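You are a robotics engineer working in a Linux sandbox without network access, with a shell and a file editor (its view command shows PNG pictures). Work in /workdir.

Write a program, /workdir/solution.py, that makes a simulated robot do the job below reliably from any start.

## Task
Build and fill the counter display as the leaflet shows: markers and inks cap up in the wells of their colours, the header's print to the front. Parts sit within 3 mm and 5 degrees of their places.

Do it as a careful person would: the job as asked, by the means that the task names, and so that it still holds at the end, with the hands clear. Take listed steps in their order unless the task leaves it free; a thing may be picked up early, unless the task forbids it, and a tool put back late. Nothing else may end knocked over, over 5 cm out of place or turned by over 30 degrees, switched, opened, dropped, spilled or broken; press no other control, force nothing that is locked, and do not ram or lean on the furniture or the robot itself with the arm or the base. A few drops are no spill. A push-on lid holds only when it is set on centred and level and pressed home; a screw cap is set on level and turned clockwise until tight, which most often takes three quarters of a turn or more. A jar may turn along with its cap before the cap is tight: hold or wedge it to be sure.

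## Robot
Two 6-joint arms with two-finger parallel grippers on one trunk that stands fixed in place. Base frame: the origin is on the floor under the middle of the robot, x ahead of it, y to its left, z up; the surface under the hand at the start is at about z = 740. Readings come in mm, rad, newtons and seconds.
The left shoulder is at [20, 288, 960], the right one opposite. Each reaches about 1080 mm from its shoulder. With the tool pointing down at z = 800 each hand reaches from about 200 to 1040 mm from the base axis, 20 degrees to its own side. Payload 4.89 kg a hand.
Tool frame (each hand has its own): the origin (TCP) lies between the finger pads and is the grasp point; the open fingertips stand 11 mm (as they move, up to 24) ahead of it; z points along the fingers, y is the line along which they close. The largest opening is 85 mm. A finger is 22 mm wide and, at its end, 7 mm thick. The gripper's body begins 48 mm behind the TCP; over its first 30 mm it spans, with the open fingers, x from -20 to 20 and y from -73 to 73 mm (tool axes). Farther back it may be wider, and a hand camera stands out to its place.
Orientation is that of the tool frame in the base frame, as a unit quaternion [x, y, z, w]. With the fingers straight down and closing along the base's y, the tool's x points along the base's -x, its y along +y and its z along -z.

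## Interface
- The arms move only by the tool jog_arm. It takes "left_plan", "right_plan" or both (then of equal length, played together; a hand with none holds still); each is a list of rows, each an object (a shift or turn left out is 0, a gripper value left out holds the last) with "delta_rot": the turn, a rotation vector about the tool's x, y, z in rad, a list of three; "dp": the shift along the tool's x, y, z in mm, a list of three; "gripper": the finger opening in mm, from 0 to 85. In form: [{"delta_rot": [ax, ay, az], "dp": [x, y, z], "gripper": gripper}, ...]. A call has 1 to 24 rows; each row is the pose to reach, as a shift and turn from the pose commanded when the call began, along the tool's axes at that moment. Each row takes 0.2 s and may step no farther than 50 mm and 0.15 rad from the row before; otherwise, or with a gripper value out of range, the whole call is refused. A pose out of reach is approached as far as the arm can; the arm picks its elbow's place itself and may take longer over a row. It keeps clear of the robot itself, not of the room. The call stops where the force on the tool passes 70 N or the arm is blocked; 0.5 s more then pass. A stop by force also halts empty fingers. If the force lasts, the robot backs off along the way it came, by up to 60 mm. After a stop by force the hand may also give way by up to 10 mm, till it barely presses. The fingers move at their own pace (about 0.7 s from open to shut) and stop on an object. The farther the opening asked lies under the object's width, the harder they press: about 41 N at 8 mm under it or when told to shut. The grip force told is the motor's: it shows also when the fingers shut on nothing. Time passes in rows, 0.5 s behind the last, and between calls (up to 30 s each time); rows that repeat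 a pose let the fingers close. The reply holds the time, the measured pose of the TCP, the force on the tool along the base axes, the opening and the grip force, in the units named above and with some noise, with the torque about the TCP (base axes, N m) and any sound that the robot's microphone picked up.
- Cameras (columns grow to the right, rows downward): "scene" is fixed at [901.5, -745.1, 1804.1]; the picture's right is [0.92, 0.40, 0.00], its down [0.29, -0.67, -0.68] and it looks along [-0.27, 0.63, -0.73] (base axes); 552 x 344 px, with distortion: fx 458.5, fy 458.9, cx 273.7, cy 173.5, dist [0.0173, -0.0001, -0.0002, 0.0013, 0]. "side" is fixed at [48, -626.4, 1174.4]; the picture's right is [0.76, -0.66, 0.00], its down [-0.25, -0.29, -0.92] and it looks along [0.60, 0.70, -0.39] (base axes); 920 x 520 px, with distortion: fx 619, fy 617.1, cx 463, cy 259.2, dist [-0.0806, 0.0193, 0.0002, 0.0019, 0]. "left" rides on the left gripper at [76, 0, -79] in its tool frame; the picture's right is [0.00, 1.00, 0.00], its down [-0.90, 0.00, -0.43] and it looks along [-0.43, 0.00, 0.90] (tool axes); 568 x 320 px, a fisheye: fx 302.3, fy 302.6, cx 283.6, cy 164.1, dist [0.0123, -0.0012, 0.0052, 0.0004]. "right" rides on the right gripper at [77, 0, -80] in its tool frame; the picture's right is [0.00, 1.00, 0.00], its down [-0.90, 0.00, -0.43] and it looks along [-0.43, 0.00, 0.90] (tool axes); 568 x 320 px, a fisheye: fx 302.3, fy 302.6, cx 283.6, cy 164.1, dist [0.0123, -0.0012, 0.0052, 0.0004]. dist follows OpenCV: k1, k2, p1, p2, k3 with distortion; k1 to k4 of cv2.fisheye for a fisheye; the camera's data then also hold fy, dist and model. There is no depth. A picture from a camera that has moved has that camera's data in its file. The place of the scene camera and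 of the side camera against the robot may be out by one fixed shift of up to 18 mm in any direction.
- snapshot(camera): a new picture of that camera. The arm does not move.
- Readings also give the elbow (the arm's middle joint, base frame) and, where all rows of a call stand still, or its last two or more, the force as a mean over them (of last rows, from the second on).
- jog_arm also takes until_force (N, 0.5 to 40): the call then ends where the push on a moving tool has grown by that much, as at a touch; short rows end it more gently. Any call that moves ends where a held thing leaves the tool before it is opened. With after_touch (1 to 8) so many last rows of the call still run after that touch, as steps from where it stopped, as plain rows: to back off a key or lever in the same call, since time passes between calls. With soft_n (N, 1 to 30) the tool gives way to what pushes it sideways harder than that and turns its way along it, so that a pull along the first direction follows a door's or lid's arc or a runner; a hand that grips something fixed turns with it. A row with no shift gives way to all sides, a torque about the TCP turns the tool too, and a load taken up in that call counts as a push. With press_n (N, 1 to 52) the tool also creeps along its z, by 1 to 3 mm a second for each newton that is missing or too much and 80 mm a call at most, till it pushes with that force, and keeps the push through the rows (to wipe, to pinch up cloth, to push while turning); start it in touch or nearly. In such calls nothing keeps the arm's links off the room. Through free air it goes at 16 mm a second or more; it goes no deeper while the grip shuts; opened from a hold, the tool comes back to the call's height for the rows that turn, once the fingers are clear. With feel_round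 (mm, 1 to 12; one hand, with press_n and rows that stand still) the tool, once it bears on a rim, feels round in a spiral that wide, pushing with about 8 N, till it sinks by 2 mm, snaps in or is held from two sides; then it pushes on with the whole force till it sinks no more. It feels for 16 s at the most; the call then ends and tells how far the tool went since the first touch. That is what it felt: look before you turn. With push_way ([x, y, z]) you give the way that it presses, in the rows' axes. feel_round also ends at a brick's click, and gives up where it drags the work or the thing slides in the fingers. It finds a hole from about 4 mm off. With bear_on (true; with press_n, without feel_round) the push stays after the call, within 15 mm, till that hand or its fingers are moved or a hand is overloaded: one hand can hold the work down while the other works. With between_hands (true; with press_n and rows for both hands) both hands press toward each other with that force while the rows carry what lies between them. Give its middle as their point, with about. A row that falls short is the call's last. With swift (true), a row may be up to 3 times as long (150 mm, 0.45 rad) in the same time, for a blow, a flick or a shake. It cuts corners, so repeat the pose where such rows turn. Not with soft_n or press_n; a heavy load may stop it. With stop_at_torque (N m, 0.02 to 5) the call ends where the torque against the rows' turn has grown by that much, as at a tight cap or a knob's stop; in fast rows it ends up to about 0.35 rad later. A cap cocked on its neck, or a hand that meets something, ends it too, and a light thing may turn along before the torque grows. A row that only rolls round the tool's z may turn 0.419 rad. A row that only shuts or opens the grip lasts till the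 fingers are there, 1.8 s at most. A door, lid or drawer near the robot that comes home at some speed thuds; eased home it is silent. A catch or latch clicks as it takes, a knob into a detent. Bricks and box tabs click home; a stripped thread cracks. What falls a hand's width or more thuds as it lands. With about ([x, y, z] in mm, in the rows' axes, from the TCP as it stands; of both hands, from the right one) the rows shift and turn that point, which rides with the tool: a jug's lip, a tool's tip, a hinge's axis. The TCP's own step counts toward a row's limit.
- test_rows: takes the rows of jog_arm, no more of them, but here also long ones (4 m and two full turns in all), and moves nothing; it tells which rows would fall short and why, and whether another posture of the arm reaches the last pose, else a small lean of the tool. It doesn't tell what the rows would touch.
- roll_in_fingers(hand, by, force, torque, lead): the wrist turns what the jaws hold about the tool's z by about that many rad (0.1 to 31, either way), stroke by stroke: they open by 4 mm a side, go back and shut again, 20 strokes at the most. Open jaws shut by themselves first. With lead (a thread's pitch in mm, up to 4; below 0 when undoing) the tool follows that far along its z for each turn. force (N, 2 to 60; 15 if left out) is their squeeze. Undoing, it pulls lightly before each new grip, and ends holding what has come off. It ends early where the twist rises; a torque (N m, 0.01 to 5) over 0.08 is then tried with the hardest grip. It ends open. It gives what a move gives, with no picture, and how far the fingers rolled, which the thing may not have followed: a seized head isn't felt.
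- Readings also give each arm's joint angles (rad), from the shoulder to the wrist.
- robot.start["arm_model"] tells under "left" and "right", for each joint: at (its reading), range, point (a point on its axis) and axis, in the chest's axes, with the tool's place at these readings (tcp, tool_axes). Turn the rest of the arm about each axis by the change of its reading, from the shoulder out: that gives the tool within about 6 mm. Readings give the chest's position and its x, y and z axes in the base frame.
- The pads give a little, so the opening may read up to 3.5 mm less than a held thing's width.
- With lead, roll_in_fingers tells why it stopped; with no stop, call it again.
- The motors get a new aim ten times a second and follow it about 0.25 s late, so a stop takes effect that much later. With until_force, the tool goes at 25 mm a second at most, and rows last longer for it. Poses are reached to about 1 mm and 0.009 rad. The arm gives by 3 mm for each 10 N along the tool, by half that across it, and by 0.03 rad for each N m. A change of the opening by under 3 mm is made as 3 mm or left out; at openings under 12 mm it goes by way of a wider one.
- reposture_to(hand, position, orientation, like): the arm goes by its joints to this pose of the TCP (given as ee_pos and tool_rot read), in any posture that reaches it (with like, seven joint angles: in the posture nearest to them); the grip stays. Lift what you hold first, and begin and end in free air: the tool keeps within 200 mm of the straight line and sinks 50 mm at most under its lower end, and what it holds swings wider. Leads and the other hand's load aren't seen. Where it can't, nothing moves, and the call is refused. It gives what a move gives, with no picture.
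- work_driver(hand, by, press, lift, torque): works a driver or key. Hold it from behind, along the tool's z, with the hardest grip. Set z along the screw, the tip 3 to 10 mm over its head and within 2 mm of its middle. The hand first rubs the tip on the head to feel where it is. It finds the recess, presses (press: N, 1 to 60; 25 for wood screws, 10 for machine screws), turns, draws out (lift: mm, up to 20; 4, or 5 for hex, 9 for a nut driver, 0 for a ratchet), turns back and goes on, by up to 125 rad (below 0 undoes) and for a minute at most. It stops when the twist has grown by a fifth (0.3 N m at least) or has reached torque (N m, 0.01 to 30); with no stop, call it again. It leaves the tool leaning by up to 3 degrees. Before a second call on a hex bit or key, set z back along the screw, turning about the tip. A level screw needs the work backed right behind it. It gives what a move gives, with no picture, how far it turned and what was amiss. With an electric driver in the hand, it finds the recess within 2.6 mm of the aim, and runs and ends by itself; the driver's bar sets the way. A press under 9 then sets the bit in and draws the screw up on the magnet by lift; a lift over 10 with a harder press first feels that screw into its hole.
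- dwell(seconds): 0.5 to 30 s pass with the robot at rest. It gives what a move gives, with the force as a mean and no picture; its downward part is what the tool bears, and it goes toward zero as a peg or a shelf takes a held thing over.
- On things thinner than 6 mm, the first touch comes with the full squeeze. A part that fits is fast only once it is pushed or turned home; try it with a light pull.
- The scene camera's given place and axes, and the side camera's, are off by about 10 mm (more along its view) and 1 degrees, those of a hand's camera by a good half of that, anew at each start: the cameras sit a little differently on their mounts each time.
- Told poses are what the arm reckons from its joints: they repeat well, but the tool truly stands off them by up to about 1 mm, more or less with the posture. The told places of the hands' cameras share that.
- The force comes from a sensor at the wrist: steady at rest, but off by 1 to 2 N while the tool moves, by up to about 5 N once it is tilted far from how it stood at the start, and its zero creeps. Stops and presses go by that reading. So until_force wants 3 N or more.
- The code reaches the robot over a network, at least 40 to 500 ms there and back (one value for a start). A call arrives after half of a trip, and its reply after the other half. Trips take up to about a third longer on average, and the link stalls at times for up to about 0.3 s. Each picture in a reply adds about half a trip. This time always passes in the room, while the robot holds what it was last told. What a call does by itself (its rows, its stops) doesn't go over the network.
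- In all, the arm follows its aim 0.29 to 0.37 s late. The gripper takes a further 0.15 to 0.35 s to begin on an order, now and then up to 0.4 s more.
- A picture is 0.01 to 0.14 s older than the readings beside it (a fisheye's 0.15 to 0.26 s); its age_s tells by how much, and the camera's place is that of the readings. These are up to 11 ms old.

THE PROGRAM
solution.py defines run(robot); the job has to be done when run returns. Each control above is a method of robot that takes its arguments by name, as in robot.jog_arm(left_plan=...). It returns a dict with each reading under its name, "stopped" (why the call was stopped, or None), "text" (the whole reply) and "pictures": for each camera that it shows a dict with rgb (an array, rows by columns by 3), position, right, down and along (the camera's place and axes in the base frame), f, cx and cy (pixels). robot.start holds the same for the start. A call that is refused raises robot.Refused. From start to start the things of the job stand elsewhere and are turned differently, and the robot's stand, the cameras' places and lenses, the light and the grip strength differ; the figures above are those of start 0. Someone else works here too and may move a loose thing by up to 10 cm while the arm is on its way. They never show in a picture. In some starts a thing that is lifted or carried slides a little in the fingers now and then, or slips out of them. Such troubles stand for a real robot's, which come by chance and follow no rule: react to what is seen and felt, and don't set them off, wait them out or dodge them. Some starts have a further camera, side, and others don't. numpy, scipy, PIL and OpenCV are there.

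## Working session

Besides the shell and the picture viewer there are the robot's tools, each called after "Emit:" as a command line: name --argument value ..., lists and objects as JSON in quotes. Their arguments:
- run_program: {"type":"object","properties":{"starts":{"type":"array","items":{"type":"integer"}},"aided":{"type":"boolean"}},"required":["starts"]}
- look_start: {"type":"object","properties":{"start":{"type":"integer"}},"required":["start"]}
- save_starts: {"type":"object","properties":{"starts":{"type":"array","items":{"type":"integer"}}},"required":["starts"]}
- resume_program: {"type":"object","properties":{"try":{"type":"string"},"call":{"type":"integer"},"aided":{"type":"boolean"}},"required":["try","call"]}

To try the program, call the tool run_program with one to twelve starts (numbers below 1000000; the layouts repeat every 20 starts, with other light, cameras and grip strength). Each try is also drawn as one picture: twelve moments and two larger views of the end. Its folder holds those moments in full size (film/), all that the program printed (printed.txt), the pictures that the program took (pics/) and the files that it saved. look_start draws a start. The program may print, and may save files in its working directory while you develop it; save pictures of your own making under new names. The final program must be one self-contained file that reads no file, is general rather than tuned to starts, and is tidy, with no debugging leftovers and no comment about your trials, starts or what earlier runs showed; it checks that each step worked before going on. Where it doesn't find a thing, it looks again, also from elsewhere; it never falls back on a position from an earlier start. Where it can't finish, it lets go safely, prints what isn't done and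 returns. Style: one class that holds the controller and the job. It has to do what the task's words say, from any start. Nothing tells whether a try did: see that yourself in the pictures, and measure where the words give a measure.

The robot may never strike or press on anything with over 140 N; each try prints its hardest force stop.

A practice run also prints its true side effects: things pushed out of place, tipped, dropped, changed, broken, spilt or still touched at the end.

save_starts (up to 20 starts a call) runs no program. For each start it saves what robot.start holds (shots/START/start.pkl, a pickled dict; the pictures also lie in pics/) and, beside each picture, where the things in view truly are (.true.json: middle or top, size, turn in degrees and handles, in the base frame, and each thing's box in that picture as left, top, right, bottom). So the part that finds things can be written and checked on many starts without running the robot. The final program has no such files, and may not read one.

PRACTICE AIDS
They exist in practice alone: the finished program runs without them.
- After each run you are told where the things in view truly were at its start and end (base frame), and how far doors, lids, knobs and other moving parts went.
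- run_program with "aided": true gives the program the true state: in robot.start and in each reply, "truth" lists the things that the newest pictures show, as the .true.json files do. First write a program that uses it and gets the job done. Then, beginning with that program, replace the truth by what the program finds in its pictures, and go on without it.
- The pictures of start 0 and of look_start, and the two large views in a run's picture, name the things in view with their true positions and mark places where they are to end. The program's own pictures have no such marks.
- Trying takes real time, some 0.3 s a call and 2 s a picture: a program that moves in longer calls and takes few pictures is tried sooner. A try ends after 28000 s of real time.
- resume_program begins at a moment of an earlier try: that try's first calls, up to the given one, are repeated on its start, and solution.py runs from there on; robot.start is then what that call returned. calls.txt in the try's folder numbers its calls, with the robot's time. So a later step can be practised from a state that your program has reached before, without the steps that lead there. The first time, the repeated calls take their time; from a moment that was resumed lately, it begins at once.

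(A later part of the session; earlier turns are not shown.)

```bash
cd /workdir && wc -l src/*.py && cat src/a_head.py
```

```text
  274 src/a_head.py
  391 src/b_vision.py
  150 src/c_motion.py
  588 src/d_job.py
  115 src/e_debug.py
 1518 total
"""Builds and fills the marker counter display.

The leaflet's order is: two cheeks, the bridge, six markers, three inks, the header.
Every part has a small solid model. Parts are found by their colours in the hand cameras'
pictures, and their poses are then fitted to the edges seen there. A held part and the base
are fitted in the same picture before the part is lowered until it touches.
Lengths are in mm and angles in degrees, but for rotation vectors.
"""
from itertools import product
from types import SimpleNamespace as Record

import cv2
import numpy as np
from scipy.optimize import least_squares
from scipy.spatial import ConvexHull
from scipy.spatial.transform import Rotation

SIDE = dict(left=1, right=-1)
OTHER = dict(left="right", right="left")
UP = np.array([0.0, 0.0, 1.0])
DOWN = np.diag([-1.0, 1.0, -1.0, 1.0])
TABLE_Z = 740.0
SAFE_Z = TABLE_Z + 300

# The display, in the frame of its base; its front is toward -y.
BASE_TOP = 24.0
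WELL_FLOOR = 6.0
BRIDGE_SEAT = 72.0
MARKER_WELLS = dict(black=-85, blue=-51, green=-17, orange=17, red=51, purple=85)
INK_WELLS = dict(black=-60, blue=0, red=60)

# Sideways shifts with which a part is tried in an opening.
OFFSETS = ((0, 0, 0), (1.7, 0, 0), (-1.7, 0, 0), (0, 1.7, 0), (0, -1.7, 0), (3.2, 0, 0), (-3.2, 0, 0))

# Weights of red, green, blue and of the least of them, whose sum is higher inside a thing of that colour.
CONTRAST = dict(
    white=(0, 0, 0, 1), black=(-0.34, -0.33, -0.33, 0), teal=(-1, 0.5, 0.5, 0),
    red=(1, -0.5, -0.5, 0), green=(-0.5, 1, -0.5, 0), blue=(-0.8, -0.2, 1, 0),
    orange=(0.8, 0.2, -1, 0), purple=(0.4, -1, 0.6, 0))
# Middle and half width of each colour's hue.
HUES = dict(teal=(187, 13), red=(1, 12), green=(138, 16), blue=(214, 14),
            orange=(27, 10), purple=(279, 24))


# ---------------------------------------------------------------- poses

def frame(position=(0, 0, 0), yaw=0.0, pitch=0.0, roll=0.0):
    """The 4 x 4 pose at a position, turned about z, then x (roll), then y (pitch)."""
    pose = np.eye(4)
    pose[:3, :3] = Rotation.from_euler("ZXY", [yaw, roll, pitch], degrees=True).as_matrix()
    pose[:3, 3] = position
    return pose


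def twist(step):
    """The pose given by a shift and a rotation vector (rad)."""
    pose = np.eye(4)
    pose[:3, :3] = Rotation.from_rotvec(step[3:]).as_matrix()
    pose[:3, 3] = step[:3]
    return pose


def untwist(pose):
    return np.r_[pose[:3, 3], Rotation.from_matrix(pose[:3, :3]).as_rotvec()]


def inverse(pose):
    back = np.eye(4)
    back[:3, :3] = pose[:3, :3].T
    back[:3, 3] = -pose[:3, :3].T @ pose[:3, 3]
    return back


def apply(pose, points):
    return np.asarray(points, float) @ pose[:3, :3].T + pose[:3, 3]


def raised(pose, rise):
    pose = pose.copy()
    pose[2, 3] += rise
    return pose


def at_height(pose, height):
    return raised(pose, height - pose[2, 3])


def unit(vectors):
    return vectors / (np.linalg.norm(vectors, axis=-1, keepdims=True) + 1e-12)


def angle(a, b):
    return np.degrees(np.arccos(np.clip(unit(a) @ unit(b), -1, 1)))


def wrap(degrees):
    return (degrees + 180) % 360 - 180


def yaw_of(pose, axis=0):
    """The direction of one of a pose's axes, as seen from above."""
    return np.degrees(np.arctan2(pose[1, axis], pose[0, axis]))


def spun(part, pose, direction):
    """A round part's pose, turned about its axis until its y lies along a direction."""
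    x, y = direction @ pose[:3, :2]
    return pose @ frame(yaw=np.degrees(np.arctan2(-x, y))) if part.round else pose


def spread(shift, turn):
    """Standard deviations of a pose: three shifts and three turns."""
    return np.r_[shift, np.radians(turn)]


# ---------------------------------------------------------------- models

def outline(half_x, half_y=None):
    """Corners of a rectangle, or of a circle if only a radius is given."""
    if half_y is None:
        turns = np.linspace(0, 2 * np.pi, 24, endpoint=False)
        return 1.006 * half_x * np.c_[np.cos(turns), np.sin(turns)]
    return np.array([(1, 1), (-1, 1), (-1, -1), (1, -1)]) * [half_x, half_y]


def solid(colour, *sections, at=(0, 0)):
    """A convex solid through level sections (z, radius) or (z, half x, half y)."""
    return hull_of(colour, np.vstack([np.c_[outline(*size) + at, np.full(len(outline(*size)), z)]
                                      for z, *size in sections]))


def hull_of(colour, corners):
    hull = ConvexHull(corners)
    middle = (corners.min(0) + corners.max(0)) / 2
    return Record(colour=colour, corners=corners, facets=corners[hull.simplices], middle=middle,
                  planes=np.unique(hull.equations.round(5), axis=0),
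                  radius=np.linalg.norm(corners - middle, axis=1).max())


def mark(colour, place, *size, hole=False):
    """A printed patch of a colour, or a hole in that colour, on the face z = 0 of place."""
    flat = outline(*size)
    return Record(colour=colour, hole=hole, facing=place[:3, 2],
                  corners=apply(place, np.c_[flat, np.zeros(len(flat))]))


def distance(piece, points):
    """How far points lie outside a solid (a lower bound); below zero inside it."""
    return (points @ piece.planes[:, :3].T + piece.planes[:, 3]).max(-1)


def skin(solids):
    """The corners of solids, and points some 8 mm apart along their edges."""
    facets = np.vstack([piece.facets for piece in solids])
    points = np.linspace(facets, np.roll(facets, 1, axis=1), 24).reshape(-1, 3)
    sparse = points[np.unique(points // 8, axis=0, return_index=True)[1]]
    return np.vstack([sparse] + [piece.corners for piece in solids])


def probes(solids, colour):
    """Points inside the solids of a colour, and points in a shell around all solids."""
    corners = np.vstack([piece.corners for piece in solids])
    cloud = np.random.default_rng(0).uniform(corners.min(0) - 9, corners.max(0) + 9, (4000, 3))
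    gaps = np.array([distance(piece, cloud) for piece in solids])
    inside = gaps[[piece.colour == colour for piece in solids]].min(0) < -1
    return cloud[inside][:64], cloud[abs(gaps.min(0) - 7) < 2][:64]


def hand_model(opening):
    """The gripper's body, the wrist, the camera and then the fingers, in the tool frame."""
    tip = 24 - 13 * (opening / 85) ** 2.5
    solids = [solid(None, (-78, 20, 48), (-48, 20, 48)),
              solid(None, (-142, 44), (-78, 44)),
              solid(None, (-290, 60), (-142, 52)),
              solid(None, (-115, 28, 24), (-70, 28, 24), at=(70, 0))]
    pad = [(11.5, y, tip + z) for y, z in ((0, 0), (7.5, 0), (0, -38), (11, -38))]
    link = [(12, 0, tip - 36), (12, 13, tip - 36), (20, 31, tip - 47), (20, 31, -66), (20, 0, -66)]
    for side, profile in product((-1, 1), (pad, link)):
        solids.append(hull_of(None, np.array([(x * k, side * (opening / 2 + y), z)
                                              for (x, y, z), k in product(profile, (-1, 1))])))
    return solids


def base_model():
    marks = [mark("white", frame((0, 0, BASE_TOP)), 130, 70)]
    marks += [mark(c, frame((x, 10, BASE_TOP)), 14.4) for c, x in MARKER_WELLS.items()]
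    marks += [mark(c, frame((x, -40, BASE_TOP)), 20.4) for c, x in INK_WELLS.items()]
    marks += [mark("white", frame((x, 10, BASE_TOP)), 3.25, 25.3, hole=True) for x in (-114, 114)]
    marks += [mark("white", frame((0, 56, BASE_TOP)), 80.4, 2.3, hole=True)]
    return Record(solids=[solid("white", (0, 130, 70), (BASE_TOP, 130, 70))], marks=marks,
                  pose=None, hidden=0)


def part_model(name, colour, solids, goal, marks=(), coloured=None, **facts):
    """A part, with its origin in the middle of its foot and its goal in the base's frame.

    hand: the hand on whose side it is laid out; rest: its foot's height over the table there;
    holder: half sizes and height of what it stands in; lying: its pose when it has fallen over;
    spins: the turns about its z that leave it the same; rims: its heights over its seat where it
    enters an opening; grip: height, yaws and favoured pitch of the tool on it; width, opening: of
    that grip.
    """
    return Record(name=name, colour=colour, solids=solids, marks=marks, goal=goal, skin=skin(solids),
                  coloured=coloured or solids, probes=probes(coloured or solids, colour), pose=None,
                  seen=None, home=None, hidden=0, flat=True, placed=False, round=len(facts["spins"]) > 2, **facts)


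def cheek_model(name, x):
    solids = [solid("teal", (0, 23.8, 1.8), (3, 25, 3), (66, 25, 3)),
              solid("teal", (66, 14, 3), (73.6, 14, 3), (78, 12, 1.5))]
    return part_model(name, "teal", solids, frame((x, 10, WELL_FLOOR), 90), kind="cheek",
                      hand="left", rest=4, holder=(45, 25, 22), lying=frame((0, 0, 3), 90, roll=90),
                      spins=(0, 180), rims=(18,), grip=(56, (90,), -10), width=50, opening=64)


def bridge_model():
    marks = [mark("teal", frame((x, 0, 6)), 10, hole=True) for x in MARKER_WELLS.values()]
    marks += [mark("teal", frame((x, 0, 6)), 3.7, 14.7, hole=True) for x in (-114, 114)]
    solids = [solid("teal", (0, 128, 24), (6, 128, 24))]
    return part_model("bridge", "teal", solids, frame((0, 10, BRIDGE_SEAT)), marks, kind="bridge",
                      hand="left", rest=16, holder=(90, 30, 14), lying=None,
                      spins=(0, 180), rims=(12,), grip=(12, (0,), 0), width=48, opening=64)


def marker_model(colour, x):
    solids = [solid(colour, (0, 8.1), (3, 9.1), (91.3, 9.1)),
              solid("white", (91.3, 9.1), (97.3, 9.1)),
              solid(colour, (97.3, 9.3), (130, 8.7), (134.7, 7.4))]
    return part_model(f"{colour} marker", colour, solids, frame((x, 10, WELL_FLOOR)), kind="marker",
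                      hand="right", rest=4, holder=(35, 35, 36), lying=frame((0, 0, 9.2), pitch=90),
                      spins=range(0, 360, 15), rims=(18, 72), grip=(116, (0,), 0), width=18.6, opening=34)


def ink_model(colour, x):
    solids = [solid(colour, (0, 14.2), (3, 15), (20.4, 15)),
              solid("white", (20.4, 15.2), (42.3, 15.2)),
              solid(colour, (42.3, 15), (45.4, 15), (52.4, 8.9)),
              solid(colour, (52.4, 8.9), (66, 8.9))]
    return part_model(f"{colour} ink", colour, solids, frame((x, -40, WELL_FLOOR)), kind="ink",
                      hand="right", rest=4, holder=(40, 40, 12), lying=frame((0, 0, 15), pitch=90),
                      spins=range(0, 360, 5), rims=(18,), grip=(52, (0,), -15), width=30, opening=46)


def header_model():
    marks = [mark("teal", frame((0, -2, 174.5), roll=90), 85.2, 19.9)]
    marks += [mark(colour, frame(((i - 2.5) * 31.5, -2, 144.6), roll=90), 15.75, 6.6)
              for i, colour in enumerate(MARKER_WELLS)]
    solids = [solid("white", (0, 78, 1), (3, 80, 2), (18, 80, 2)),
              solid("white", (18, 100, 2), (167.5, 100, 2), (194.5, 91.6, 2), (200, 84.4, 2))]
    banner = [solid("teal", (154.6, 85, 2), (194.4, 85, 2))]
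    return part_model("header", "teal", solids, frame((0, 56, WELL_FLOOR)), marks, banner, kind="header",
                      hand="left", rest=4, holder=(85, 25, 22), lying=None,
                      spins=(0,), rims=(18,), grip=(182, (0, 180), 0), width=4, opening=34)


class DisplayBuilder:
    """Sees, plans and moves. A step that goes wrong raises RuntimeError and is tried again."""

    def __init__(self, robot):
        self.robot = robot
        self.state = robot.start
        self.base = base_model()
        self.parts = [cheek_model("first cheek", -114), cheek_model("second cheek", 114), bridge_model(),
                      *(marker_model(*well) for well in MARKER_WELLS.items()),
                      *(ink_model(*well) for well in INK_WELLS.items()), header_model()]
        self.camera = {hand: inverse(self.tool(hand)) @ self.told_pose(robot.start["pictures"][hand])
                       for hand in SIDE}
        self.mount = {hand: np.eye(4) for hand in SIDE}
        self.tint = {}
        self.wide_views = []
        self.shunned = []
        self.leaflet = None
        self.load = None
```

```bash
cd /workdir && cat src/d_job.py
```

```text
    # ------------------------------------------------------------ knowing where things are

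    def set_base(self, pose):
        for part in self.parts:
            if part.placed:
                part.pose = pose @ inverse(self.base.pose) @ part.pose
        self.base.pose = pose

    def fit_base(self, view, start, sigma):
        """The base's pose in a view, fitted with the parts in it as they stand at start."""
        known = self.base.pose
        self.set_base(start)
        found = self.fit(self.base, [view], start, sigma, reaches=(9, 6, 4, 2.5, 2))
        self.set_base(start if known is None else known)
        return found

    def find_base(self, hand):
        """Finds the base anywhere on the table. Returns the view and the pose fitted in it."""
        self.park(OTHER[hand])
        bridge = self.parts[2]
        for y, yaw in product((0, 150, -150), (0, -40, 40)):
            view = self.look(hand, (480, y, TABLE_Z), yaw * SIDE[hand], 18, 440)
            if view is None:
                continue
            starts = self.base_guesses(view)
            if bridge.placed:
                stance = frame((0, 0, TABLE_Z + BRIDGE_SEAT))
                starts += [pose @ frame(yaw=spin) @ inverse(bridge.goal)
                           for pose, spin in product(self.guesses(bridge, [view], stance)[:8], bridge.spins)]
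            found = max((self.fit_base(view, start, spread((10, 10, 15), (1, 1, 4))) for start in starts),
                        key=lambda fit: fit.merit)
            if found.share > 0.72 and found.count > 80:
                self.set_base(frame((*found.pose[:2, 3], TABLE_Z), yaw_of(found.pose)))
                return view, found.pose
        raise RuntimeError("the base is not to be seen")

    def calibrate(self, hand):
        """Measures how a hand's camera sits, from views of the base all round."""
        for _ in range(3):
            sightings = [self.find_base(hand)]
            for yaw, pitch, away in ((0, 15, 340), (-70, -5, 350), (-130, 15, 330), (-30, -15, 400), (60, 20, 330)):
                self.mount[hand], pose, _ = self.solve_mount(sightings)
                view = self.look(hand, apply(pose, BASE_TOP * UP), yaw * SIDE[hand], pitch, away)
                if view is not None:
                    found = self.fit_base(view, pose, spread((10, 10, 15), (1, 1, 4)))
                    if found.share > 0.7:
                        sightings.append((view, found.pose))
            self.mount[hand], pose, worst = self.solve_mount(sightings)
            if len(sightings) > 4 and worst < 0.9:
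                return self.set_base(pose)
            self.mount[hand] = np.eye(4)
        raise RuntimeError(f"the {hand} camera's views of the base don't agree")

    def find_leaflet(self, hand):
        """Finds the leaflet's stand behind the base, so that the hands keep off it."""
        spot = self.base.pose[:3, 3] + (230, 0, 40)
        views = [view for yaw in (-25, 25) if (view := self.look(hand, spot, yaw, -10, 560))]
        if views:
            self.leaflet = self.leaflet_block(views)

    def track_base(self, views):
        """Follows the base in the first view that shows it, and lines the others up with that one.

        Returns the views; none at all if the base isn't about where it was.
        """
        lined_up, tracked = [], False
        for view in views:
            level = frame((*self.base.pose[:2, 3], TABLE_Z), yaw_of(self.base.pose))
            found = self.fit_base(view, level, spread((4, 4, 0.7), (0.1, 0.1, 2)))
            if found.share > 0.62 and found.count > 40:
                if tracked:
                    view = Record(**{**vars(view), "pose": self.base.pose @ inverse(found.pose) @ view.pose})
                else:
                    self.set_base(found.pose)
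                tracked = True
            lined_up.append(view)
        return lined_up if tracked else []

    def find(self, part, anywhere=False):
        """Looks for a part round where it was last seen, or its like, and then all over the table."""
        if len(self.wide_views) > 1 and not anywhere and self.search(part, self.wide_views, False):
            return
        like = [other.seen for other in self.parts if other.kind == part.kind and other.seen is not None]
        first = part.seen if part.seen is not None else np.mean(like or [(540, 300 * SIDE[part.hand], 0)], axis=0)
        others = sorted(product((380, 620), (-400, -130, 130, 400)), key=lambda p: np.linalg.norm(first[:2] - p))
        for x, y in [first[:2]] + others:
            hand = self.hand_for(part, y)
            self.park(OTHER[hand])
            self.wide_views = []
            for yaw, pitch in ((0, -5), (-45, 10), (35, 10), (-90, 15)):
                view = self.look(hand, (x, y, TABLE_Z + 50), yaw * SIDE[hand], pitch, 400)
                if view is None:
                    continue
                self.wide_views = self.wide_views[-2:] + [view]
                count = len(self.wide_views)
                if count > 1 and self.search(part, self.wide_views, anywhere or count > 2):
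                    return
        raise RuntimeError(f"the {part.name} is not to be seen")

    def follow(self, part, view):
        """Brings a loose part's pose up to date from a near view."""
        views, starts, middle = [view], [part.pose], apply(part.pose, (0, 0, 0 if part.hidden else part.grip[0] / 2))
        if part.kind == "header":
            # It shows only edge-on, and it may lean either way.
            sigma = spread((0.3, 4, 0.5), (1, 0.2, 3))
            starts = [part.pose @ frame((0, y, 0), roll=lean) for y, lean in product((0, -2, 2), (0, -1.2, 1.2))]
        elif part.flat:
            sigma = spread((4, 4, 0.5), (0.15, 0.15, 3))
        else:
            views, sigma = self.wide_views + views, spread((4, 4, 1.5), (2, 2, 3))
        found = self.best_fit(part, views, starts, sigma, frame(middle, yaw_of(part.pose)))
        if found is None:
            raise RuntimeError("it is not where it was")
        part.pose, part.seen = found.pose, found.pose[:3, 3]

    def measure_grip(self, views):
        """Fits how the held part sits in the fingers. Returns the fit.

        The part may have slid down, and one that has met a rim may have pivoted between the pads.
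        """
        load, tool = self.load, self.tool(self.load.hand)
        axes, gripped = frame(tool[:3, 3], yaw_of(tool @ DOWN)), tool @ load.gripped
        pivots = load.knocked and len(views) > 1
        sigma = spread((2 if len(views) > 1 else 0.4, 1.5, 2), (0.2, 4 if pivots else 0.4, 0.5))
        starts = [axes @ frame(pitch=pitch) @ inverse(axes) @ raised(gripped, -load.slid)
                  for pitch in ((0, -3, 3) if pivots else (0,))]
        found = self.best_fit(load.part, views, starts, sigma, axes)
        if load.part.kind != "header" or len(views) > 1:
            other = self.best_fit(load.part, views, [raised(gripped, -slide) for slide in range(0, 44, 4)], sigma, axes)
            if other and other.share > 0.5 and other.count > 40 and (not found or other.merit > 1.15 * found.merit):
                found = other
        if found:
            load.in_hand, load.part.pose = inverse(tool) @ found.pose, found.pose
            load.slid = gripped[2, 3] - found.pose[2, 3]
            if pivots:
                load.gripped = inverse(tool) @ raised(found.pose, load.slid)
        return found

    def centre_camera(self):
        """Trims a camera's mount until the held part shows midway between the fingers.

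        Far things stay where they show, since the mount was measured on those.
        """
        load, near, far = self.load, 110, 370
        off = apply(load.in_hand, (0, 0, load.part.grip[0]))[1]
        turn = 0.7 * np.clip(off, -2, 2) / (far - near)
        self.mount[load.hand] = self.mount[load.hand] @ twist(np.array([-far * turn, 0, 0, 0, turn, 0]))

    def confirm(self, part, views):
        """Whether the views show a part seated in its place rather than caught above it."""
        part.hidden, goal = 0, self.base.pose @ part.goal
        leans = np.linspace(-2.4, 2.4, 7) if part.kind == "header" else [0]
        seated = self.best_fit(part, views, [goal @ frame(roll=lean) for lean in leans],
                               spread((0.8, 0.8, 3), (1.5, 1.5, 0.7)))
        if seated is None:
            return False
        caught = part.kind != "header" and self.best_fit(part, views, [raised(goal, rise) for rise in (9, 18)],
                                                         spread((4, 4, 2), (4, 4, 2)))
        if caught and caught.share > seated.share and caught.pose[2, 3] > goal[2, 3] + 7:
            return False
        off = inverse(goal) @ seated.pose
        if np.linalg.norm(off[:2, 3]) < 2.7 and abs(off[2, 3]) < 5 and angle(off[:3, 2], UP) < 4:
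            part.pose, part.placed = seated.pose, True
        return part.placed

    def check(self, part, cameras):
        """Draws the first of the hands up off a part, and confirms its seat in views from before and after."""
        hand, part.placed = cameras[0], False
        views = [self.snapshot(hand)]
        self.move(hand, raised(self.tool(hand), 55), step=12)
        views += [self.snapshot(camera) for camera in cameras]
        return self.confirm(part, self.track_base(views) or views)

    def inspect(self, part):
        """Whether a part that has left the hand over its place is seated there after all."""
        hand, (height, yaws, pitch) = part.hand, part.grip
        if np.linalg.norm(part.seen[:2] - (self.base.pose @ part.goal)[:2, 3]) > 40:
            return False
        self.park(OTHER[hand])
        seat = self.best_seat(hand, part, inverse(frame((0, 0, height), yaws[0], pitch) @ DOWN))
        if seat is None:
            return False
        self.set_fingers(hand, part.opening)
        self.travel(hand, raised(seat.pose, 120))
        self.move(hand, raised(seat.pose, 45), step=5, touch=7)
        return self.check(part, [hand] + self.post_watcher(hand, part))

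    # ------------------------------------------------------------ choosing grips

    @staticmethod
    def hand_for(part, y):
        return part.hand if y * SIDE[part.hand] > -130 else OTHER[part.hand]

    def best_pose(self, hand, part, poses):
        """Of tool poses, the one in reach with the most room and the least turn of the wrist.

        Poses like those that have failed before are shunned.
        """
        body, obstacles, holders = skin(hand_model(part.opening)), self.obstacles(hand, part), self.holders(part)
        ranked = []
        for pose in poses:
            turn = abs(self.coordinates(hand, pose)[3] - self.middle_yaw(hand, pose))
            points = np.vstack([apply(pose, body), apply(raised(pose, 30), body)])
            if turn < 170 and abs(pose[2, 1]) < 0.2 and (gap := self.clearance(points, obstacles, 10)) > 0:
                repeats = sum(np.linalg.norm((pose - other)[:3, 3]) < 8 and abs(pose[:3, 1] @ other[:3, 1]) > 0.9
                              for other in self.shunned)
                cost = 10 - self.clearance(points, holders, gap) + (turn / 80) ** 2 + 12 * repeats
                ranked.append(Record(pose=pose, cost=cost))
        ranked.sort(key=lambda option: option.cost)
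        return next((option for option in ranked if self.reachable(hand, option.pose)), None)

    def best_seat(self, hand, part, in_hand):
        """The best tool pose that puts a held part in its place."""
        goal = self.base.pose @ part.goal
        return self.best_pose(hand, part, [goal @ frame(yaw=spin) @ inverse(in_hand) for spin in part.spins])

    @staticmethod
    def kept_above(floor, part, tool):
        """A tool pose, raised until the fingers that have closed on a part are clear of a height."""
        fingers = np.vstack([piece.corners for piece in hand_model(part.width)[4:]])
        return raised(tool, max(0, max(floor, TABLE_Z) + 1.5 - apply(tool, fingers)[:, 2].min()))

    def best_grasp(self, hand, part):
        """The tool pose with which an upright part can best be both taken and put in its place."""
        height, yaws, favoured = part.grip
        floor, options = part.pose[2, 3] - (20 if part.hidden else 0), []
        shifts = (0, 45, -45, 85, -85) if part.kind == "bridge" else (0,)
        ways = [(shift, 0) for shift in shifts] + [(0, pitch) for pitch in (-10, 10, 20, -20, 40)]
        for order, (shift, pitch) in enumerate(ways):
            for yaw in yaws:
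                hold = frame((shift, 0, height), yaw, favoured + pitch) @ DOWN
                grasp = self.best_pose(hand, part, [self.kept_above(floor, part, part.pose @ frame(yaw=spin) @ hold)
                                                    for spin in part.spins])
                seat = grasp and self.best_seat(hand, part, self.in_hand(part, grasp.pose))
                if seat:
                    options.append(Record(pose=grasp.pose, cost=grasp.cost + seat.cost + order))
            if any(option.cost < 12 + order for option in options):
                break
        return min(options, key=lambda option: option.cost, default=None)

    def has_room(self, hand, part, poses, margin):
        """Whether the hand and the end of its forearm keep a margin off all other things in these poses."""
        body = skin(hand_model(part.opening))[::2]
        forearm = [(x, y * SIDE[hand], -65) for x, y in product((-160, -100, -40), range(-50, 190, 25))]
        points = np.vstack([np.vstack([apply(pose, body),
                                       apply(frame(apply(pose, (0, 0, -242)), self.middle_yaw(hand, pose)), forearm)])
                            for pose in poses])
        return points[:, 2].min() > TABLE_Z and self.clearance(
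            points[points[:, 2] > TABLE_Z + margin], self.obstacles(hand, part) + self.holders(), margin) >= margin

    def slants(self, part, lying):
        """The tool poses that take a part lying on the table at a slant, and that then stand it on its foot."""
        heading, spot = yaw_of(lying, 2), apply(lying, (0, 0, 0.58 * part.skin[:, 2].max()))
        pick = self.kept_above(TABLE_Z, part, frame(spot, heading, 45) @ DOWN)
        return [pick, frame((*spot[:2], TABLE_Z), heading, -90) @ inverse(frame(lying[:3, 3], heading)) @ pick]

    def plan_stand_up(self, hand, part):
        """The first and last tool pose that stand a part up. It has to lie in the open, across the arm."""
        if part.lying is None or not part.flat or part.pose[2, 2] > 0.5 or part.pose[2, 3] > TABLE_Z + 20:
            return None
        pick, end = self.slants(part, part.pose)
        across = abs(np.sin(np.radians(yaw_of(part.pose, 2) - self.middle_yaw(hand, part.pose @ DOWN)))) > 0.75
        if across and self.has_room(hand, part, (pick, end), 8) and all(self.reachable(hand, p) for p in (pick, end)):
            return Record(pose=pick, end=end)

    def plan_lay_out(self, hand, part):
        """The first and last tool pose that move a part, however it lies or leans, into the open."""
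< truncated lines 268-280 >
...), (30, 30)))
        spots = sorted(spots, key=lambda spot: np.linalg.norm(middle[:2] - spot))
        for margin, spot, turn in product((35, 18), spots, (90, -90)):
            place = frame((*spot, TABLE_Z))
            shift = place @ frame(yaw=self.middle_yaw(hand, place @ DOWN) + turn) @ inverse(frame(middle, heading))
            if self.clearance(apply(shift, points) + margin * UP, self.holders(), margin) < margin - 1:
                continue
            poses = [shift @ pick.pose]
            if part.lying is not None:
                poses += self.slants(part, at_height(shift @ frame(part.pose[:3, 3], heading), TABLE_Z) @ part.lying)
            if self.has_room(hand, part, poses, margin) and all(self.reachable(hand, pose) for pose in poses):
                return Record(pose=pick.pose, end=poses[0])

    def choose(self, part, planner):
        """The plan of the first hand for which a planner has one, or None."""
        first = self.hand_for(part, part.pose[1, 3])
        for hand in (first, OTHER[first]):
            self.park(OTHER[hand])
            if plan := planner(hand, part):
                return Record(hand=hand, **vars(plan))

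    @staticmethod
    def in_hand(part, tool):
        return inverse(tool) @ spun(part, part.pose, tool[:3, 1])

    # ------------------------------------------------------------ taking and placing

    def grip(self, part, hand, grasp):
        """Closes a hand on a part, looking again on the way down."""
        planned = self.in_hand(part, grasp)

        def look_again():
            self.follow(part, self.snapshot(hand))
            pose = spun(part, part.pose, grasp[:3, 1])
            if part.kind == "header":
                # Gripped at a lean, it would bind in its slot.
                pose = pose @ frame(roll=-np.degrees(pose[2, 1]))
            return pose @ inverse(planned)

        self.set_fingers(hand, part.opening)
        self.travel(hand, raised(grasp, 110))
        for rise in (48, 0):
            target = raised(look_again(), rise)
            self.line_up(hand, target)
            if self.move(hand, target, step=5, touch=7) and self.tool(hand)[2, 3] > target[2, 3] + 3:
                self.shunned.append(target)
                raise RuntimeError("the fingers met something")
        target, free_force = look_again(), self.force(hand)
        if np.linalg.norm((target - self.tool(hand))[:2, 3]) > 4:
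            raise RuntimeError("it has moved")
        self.wide_views = []
        self.set_fingers(hand, max(0, part.width - 9))
        if not max(1, part.width - 5) < self.opening(hand) < part.width + 4:
            raise RuntimeError("the fingers did not close on it")
        # The pads have centred and squared the part; the rest of the miss stays.
        miss = untwist(inverse(target) @ self.tool(hand)) * (1, 0, 1, 0, 1, 0)
        in_hand = inverse(twist(miss)) @ planned
        self.load = Record(hand=hand, part=part, gripped=in_hand, in_hand=in_hand, slid=0.0, knocked=False,
                           origin=self.tool(hand) @ in_hand, opening=self.opening(hand), free_force=free_force)
        part.hidden, part.flat = 0, False

    def lift(self):
        """Draws the held part out of its holder, giving way sideways where it binds."""
        load, hand = self.load, self.load.hand
        for _ in range(5):
            push = (self.force(hand) - load.free_force) * (1, 1, 0)
            if np.linalg.norm(push) > 1.5:
                self.move(hand, frame(1.5 * unit(push) + 0.15 * push) @ self.tool(hand))
            load.origin = at_height(self.tool(hand) @ load.in_hand, load.origin[2, 3])
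            if not self.move(hand, raised(load.origin, 40) @ inverse(load.in_hand), step=5, touch=15):
                break
        else:
            raise RuntimeError("it sticks in its holder")

    def stand_up(self, part):
        """Picks up a lying part, turns it upright in the air and passes it to the other hand."""
        giver, pick = self.choose(part, self.best_pick)
        self.grip(part, giver, pick)
        self.lift()
        x, _, z = self.load.in_hand[:3, 2]
        pitch, spot = max(-100, np.degrees(np.arctan2(x, -z))), (490, -70 * SIDE[giver], SAFE_Z + 30)
        # The hand points away from its shoulder, which keeps the wrist clear of its straight posture.
        offer = self.best_pose(giver, part, [frame(spot, -SIDE[giver] * heading, pitch) @ DOWN for heading in (35, 55)])
        if offer is None:
            raise RuntimeError("it can't be turned upright")
        self.travel(giver, offer.pose)
        self.move(giver, offer.pose, step=15)
        grasp = self.best_grasp(OTHER[giver], part)
        if grasp is None:
            self.shunned.append(pick)
            raise RuntimeError("the other hand can't take it over")
        self.grip(part, OTHER[giver], grasp.pose)
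        self.load.knocked = True
        if part.home is not None:
            self.load.origin = spun(part, part.home, part.pose[:3, 1])
        self.set_fingers(giver, part.opening)
        self.move(giver, self.tool(giver) @ frame((0, 0, -120)), step=15)
        self.park(giver)

    def take(self, part):
        """Gets a part upright into a hand."""
        if part.lying is not None and part.pose[2, 2] < 0.8:
            return self.stand_up(part)
        self.grip(part, *self.choose(part, self.best_grasp))
        self.lift()
        found = self.measure_grip([self.snapshot(self.load.hand)])
        if self.load.slid > 12:
            raise RuntimeError("it has slid in the fingers")
        if found and found.share > 0.55:
            self.centre_camera()

    def release(self):
        """Opens the fingers and draws the hand up. Returns a view from before and one from after that."""
        load, self.load = self.load, None
        self.set_fingers(load.hand, load.part.opening)
        near = self.snapshot(load.hand)
        load.part.seen, load.part.pose = load.part.pose[:3, 3], None
        self.move(load.hand, raised(self.tool(load.hand), 55), step=12)
        return [near, self.snapshot(load.hand)]

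    def lower(self, target):
        """Lowers the held part until it bears. A marker pivots between the pads under more than a light push."""
        step, touch = (1.5, 6) if self.load.part.kind == "marker" else (2.5, 13)
        self.move(self.load.hand, target, step, touch)

    def put_back(self):
        """Sets a held part down where it was taken from."""
        if self.load is None:
            return
        load, hand = self.load, self.load.hand
        home = load.origin @ inverse(load.in_hand)
        if np.linalg.norm((home - self.tool(hand))[:2, 3]) > 25:
            self.travel(hand, raised(home, 60))
        for offset in OFFSETS:
            target = frame(offset) @ home
            self.line_up(hand, target, load.in_hand[:3, 3])
            self.lower(raised(target, -4))
            if self.tool(hand)[2, 3] < target[2, 3] + 6 or offset == OFFSETS[-1]:
                break
            self.move(hand, raised(self.tool(hand), 7), step=4)
        self.release()

    def post_watcher(self, hand):
        """Sets the other hand's camera where it sees the held part from the side."""
        watcher, goal = OTHER[hand], self.base.pose @ self.load.part.goal
        yaws = [-SIDE[watcher] * yaw for yaw in (30, 50, 70, 90, 110, 130)]
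        across = {yaw: abs(np.sin(np.radians(yaw - yaw_of(self.tool(hand))))) for yaw in yaws}
        for yaw, pitch in product(sorted(yaws, key=across.get, reverse=True), (-28, -15)):
            if self.look(watcher, apply(goal, 60 * UP), yaw, pitch, 450) is not None:
                return [watcher]
        return []

    def sight(self, cameras):
        """Measures the base and the held part in the same pictures. False if the base has moved off."""
        views = self.track_base([self.snapshot(camera) for camera in cameras])
        if views:
            self.measure_grip(views)
        return bool(views)

    def withdraw(self, rise, free_force):
        """Draws the held part back after a miss. If the base comes along, sets it down and lets go."""
        hand = self.load.hand
        self.move(hand, raised(self.tool(hand), rise), step=4)
        if self.force(hand)[2] < free_force - 2:
            self.move(hand, raised(self.tool(hand), -rise - 8), step=2.5, touch=20)
            self.release()
            raise RuntimeError("it has jammed")

    def insert(self, spin, cameras):
        """Lowers the held part into its place, feeling for the opening. False if the base has moved off."""
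        load, hand, part = self.load, self.load.hand, self.load.part

        def seat():
            return self.base.pose @ part.goal @ spin @ inverse(load.in_hand)

        def height():
            return self.tool(hand)[2, 3] - seat()[2, 3]

        if not self.sight(cameras):
            return False
        rim = part.rims[-1]
        self.line_up(hand, seat(), load.in_hand[:3, 3])
        self.move(hand, raised(seat(), rim + 5), step=5, touch=8)
        for attempt, offset in enumerate(OFFSETS[:1] + OFFSETS):
            if not self.sight(cameras):
                return False
            if height() < rim + 2:
                self.move(hand, raised(self.tool(hand), rim + 5 - height()), step=4)
            target = seat() @ frame(offset)
            self.line_up(hand, target, load.in_hand[:3, 3])
            free_force = self.force(hand)[2]
            self.lower(raised(target, -6 - max(0, load.slid)))
            # A marker would only pivot in the fingers if it were moved round on a rim.
            if height() > 4 and attempt and part.kind != "marker":
                self.feel_for_opening(hand)
            if height() < 4:
                return True
            rim = min((rim for rim in part.rims if rim > height() - 5), default=height())
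            self.withdraw(max(5, rim + 6 - height()), free_force)
            load.knocked = True
            if len(cameras) == 1:
                cameras = cameras + self.post_watcher(hand)
        raise RuntimeError("it does not go in")

    def place(self):
        """Carries the held part over its place, seats it, lets go and checks it."""
        load, hand, part = self.load, self.load.hand, self.load.part
        for attempt in range(3):
            seat = self.best_seat(hand, part, load.in_hand)
            if seat is None:
                raise RuntimeError("there is no room to put it in")
            goal = self.base.pose @ part.goal
            tops = [apply(other.pose, other.skin)[:, 2].max() for other in self.parts if other.placed]
            hover = raised(seat.pose, max(tops, default=TABLE_Z + BASE_TOP) + 35 - goal[2, 3])
            self.travel(hand, hover)
            if self.tool(hand)[2, 3] > hover[2, 3] + 20:
                self.move(hand, hover, step=12)
            cameras = [hand] + (self.post_watcher(hand) if attempt or load.knocked or part.kind == "header" else [])
            if self.insert(inverse(goal) @ seat.pose @ load.in_hand, cameras):
                break
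            self.move(hand, raised(self.tool(hand), 80), step=10)
            self.find_base(OTHER[hand])
            self.park(OTHER[hand])
        else:
            raise RuntimeError("the base does not stay put")
        self.let_go(1)

    def let_go(self, side):
        """Releases the seated part and checks it.

        The header tips against a wall of its slot, and tips least if its foot is at that same
        wall: so it is first shifted to one side (1 or -1).
        """
        hand, part = self.load.hand, self.load.part
        self.track_base([self.snapshot(hand)])
        if part.kind == "header":
            target = self.base.pose @ part.goal @ frame((0, 2.5 * side, 0)) @ inverse(self.load.in_hand)
            self.move(hand, raised(self.tool(hand), 8), step=4)
            self.line_up(hand, target)
            self.move(hand, raised(self.tool(hand), -14), step=2, touch=6)
        if not self.confirm(part, self.release()):
            raise RuntimeError("it does not show in its place")

    def straighten(self, part):
        """Takes hold of the placed header again as long as it leans too far in its slot."""
        for side in (-1, 1, -1):
            if abs((inverse(self.base.pose) @ part.pose)[1, 2]) > np.radians(1.25):
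                part.placed = False
                self.grip(part, *self.choose(part, self.best_grasp))
                self.let_go(side)

    # ------------------------------------------------------------ the job

    def clear_hands(self):
        """After a mishap: sets down what is held, opens the fingers a little and draws the hands up."""
        if self.load:
            free = OTHER[self.load.hand]
            self.set_fingers(free, max(self.opening(free), self.load.part.opening))
            self.park(free)
            self.put_back()
        for hand in SIDE:
            if self.tool(hand)[2, 3] < SAFE_Z - 5:
                self.set_fingers(hand, min(85, self.opening(hand) + 16))
                self.move(hand, at_height(self.tool(hand), SAFE_Z), step=15)

    def install(self, part):
        """Brings one part to its place, looking for it anew after whatever goes wrong."""
        for attempt in range(6):
            try:
                if attempt:
                    self.clear_hands()
                    part.pose, part.placed = None, False
                    if not self.inspect(part):
                        self.find(part, anywhere=True)
                if not part.placed:
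                    self.take(part)
                    self.place()
                if part.kind == "header":
                    self.straighten(part)
                return
            except (RuntimeError, self.robot.Refused) as trouble:
                print(f"{part.name}: {trouble}")
        raise RuntimeError(f"the {part.name} could not be put in")

    def build(self):
        try:
            for hand in ("right", "left"):
                self.calibrate(hand)
                if self.leaflet is None:
                    self.find_leaflet(hand)
                self.wide_views = []
                for part in sorted(self.parts, key=lambda part: part.kind == "cheek"):
                    if part.hand == hand:
                        self.find(part)
            for part in self.parts:
                self.install(part)
        except (RuntimeError, self.robot.Refused) as trouble:
            print(f"Stopped: {trouble}")
        for step in (self.clear_hands, self.put_back, lambda: self.park("right"), lambda: self.park("left")):
            try:
                step()
            except (RuntimeError, self.robot.Refused) as trouble:
                print(f"While clearing the hands: {trouble}")
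        missing = [part.name for part in self.parts if not part.placed]
        print(f"Not done: {', '.join(missing)}" if missing else "The display is built and filled.")


def run(robot):
    DisplayBuilder(robot).build()
```

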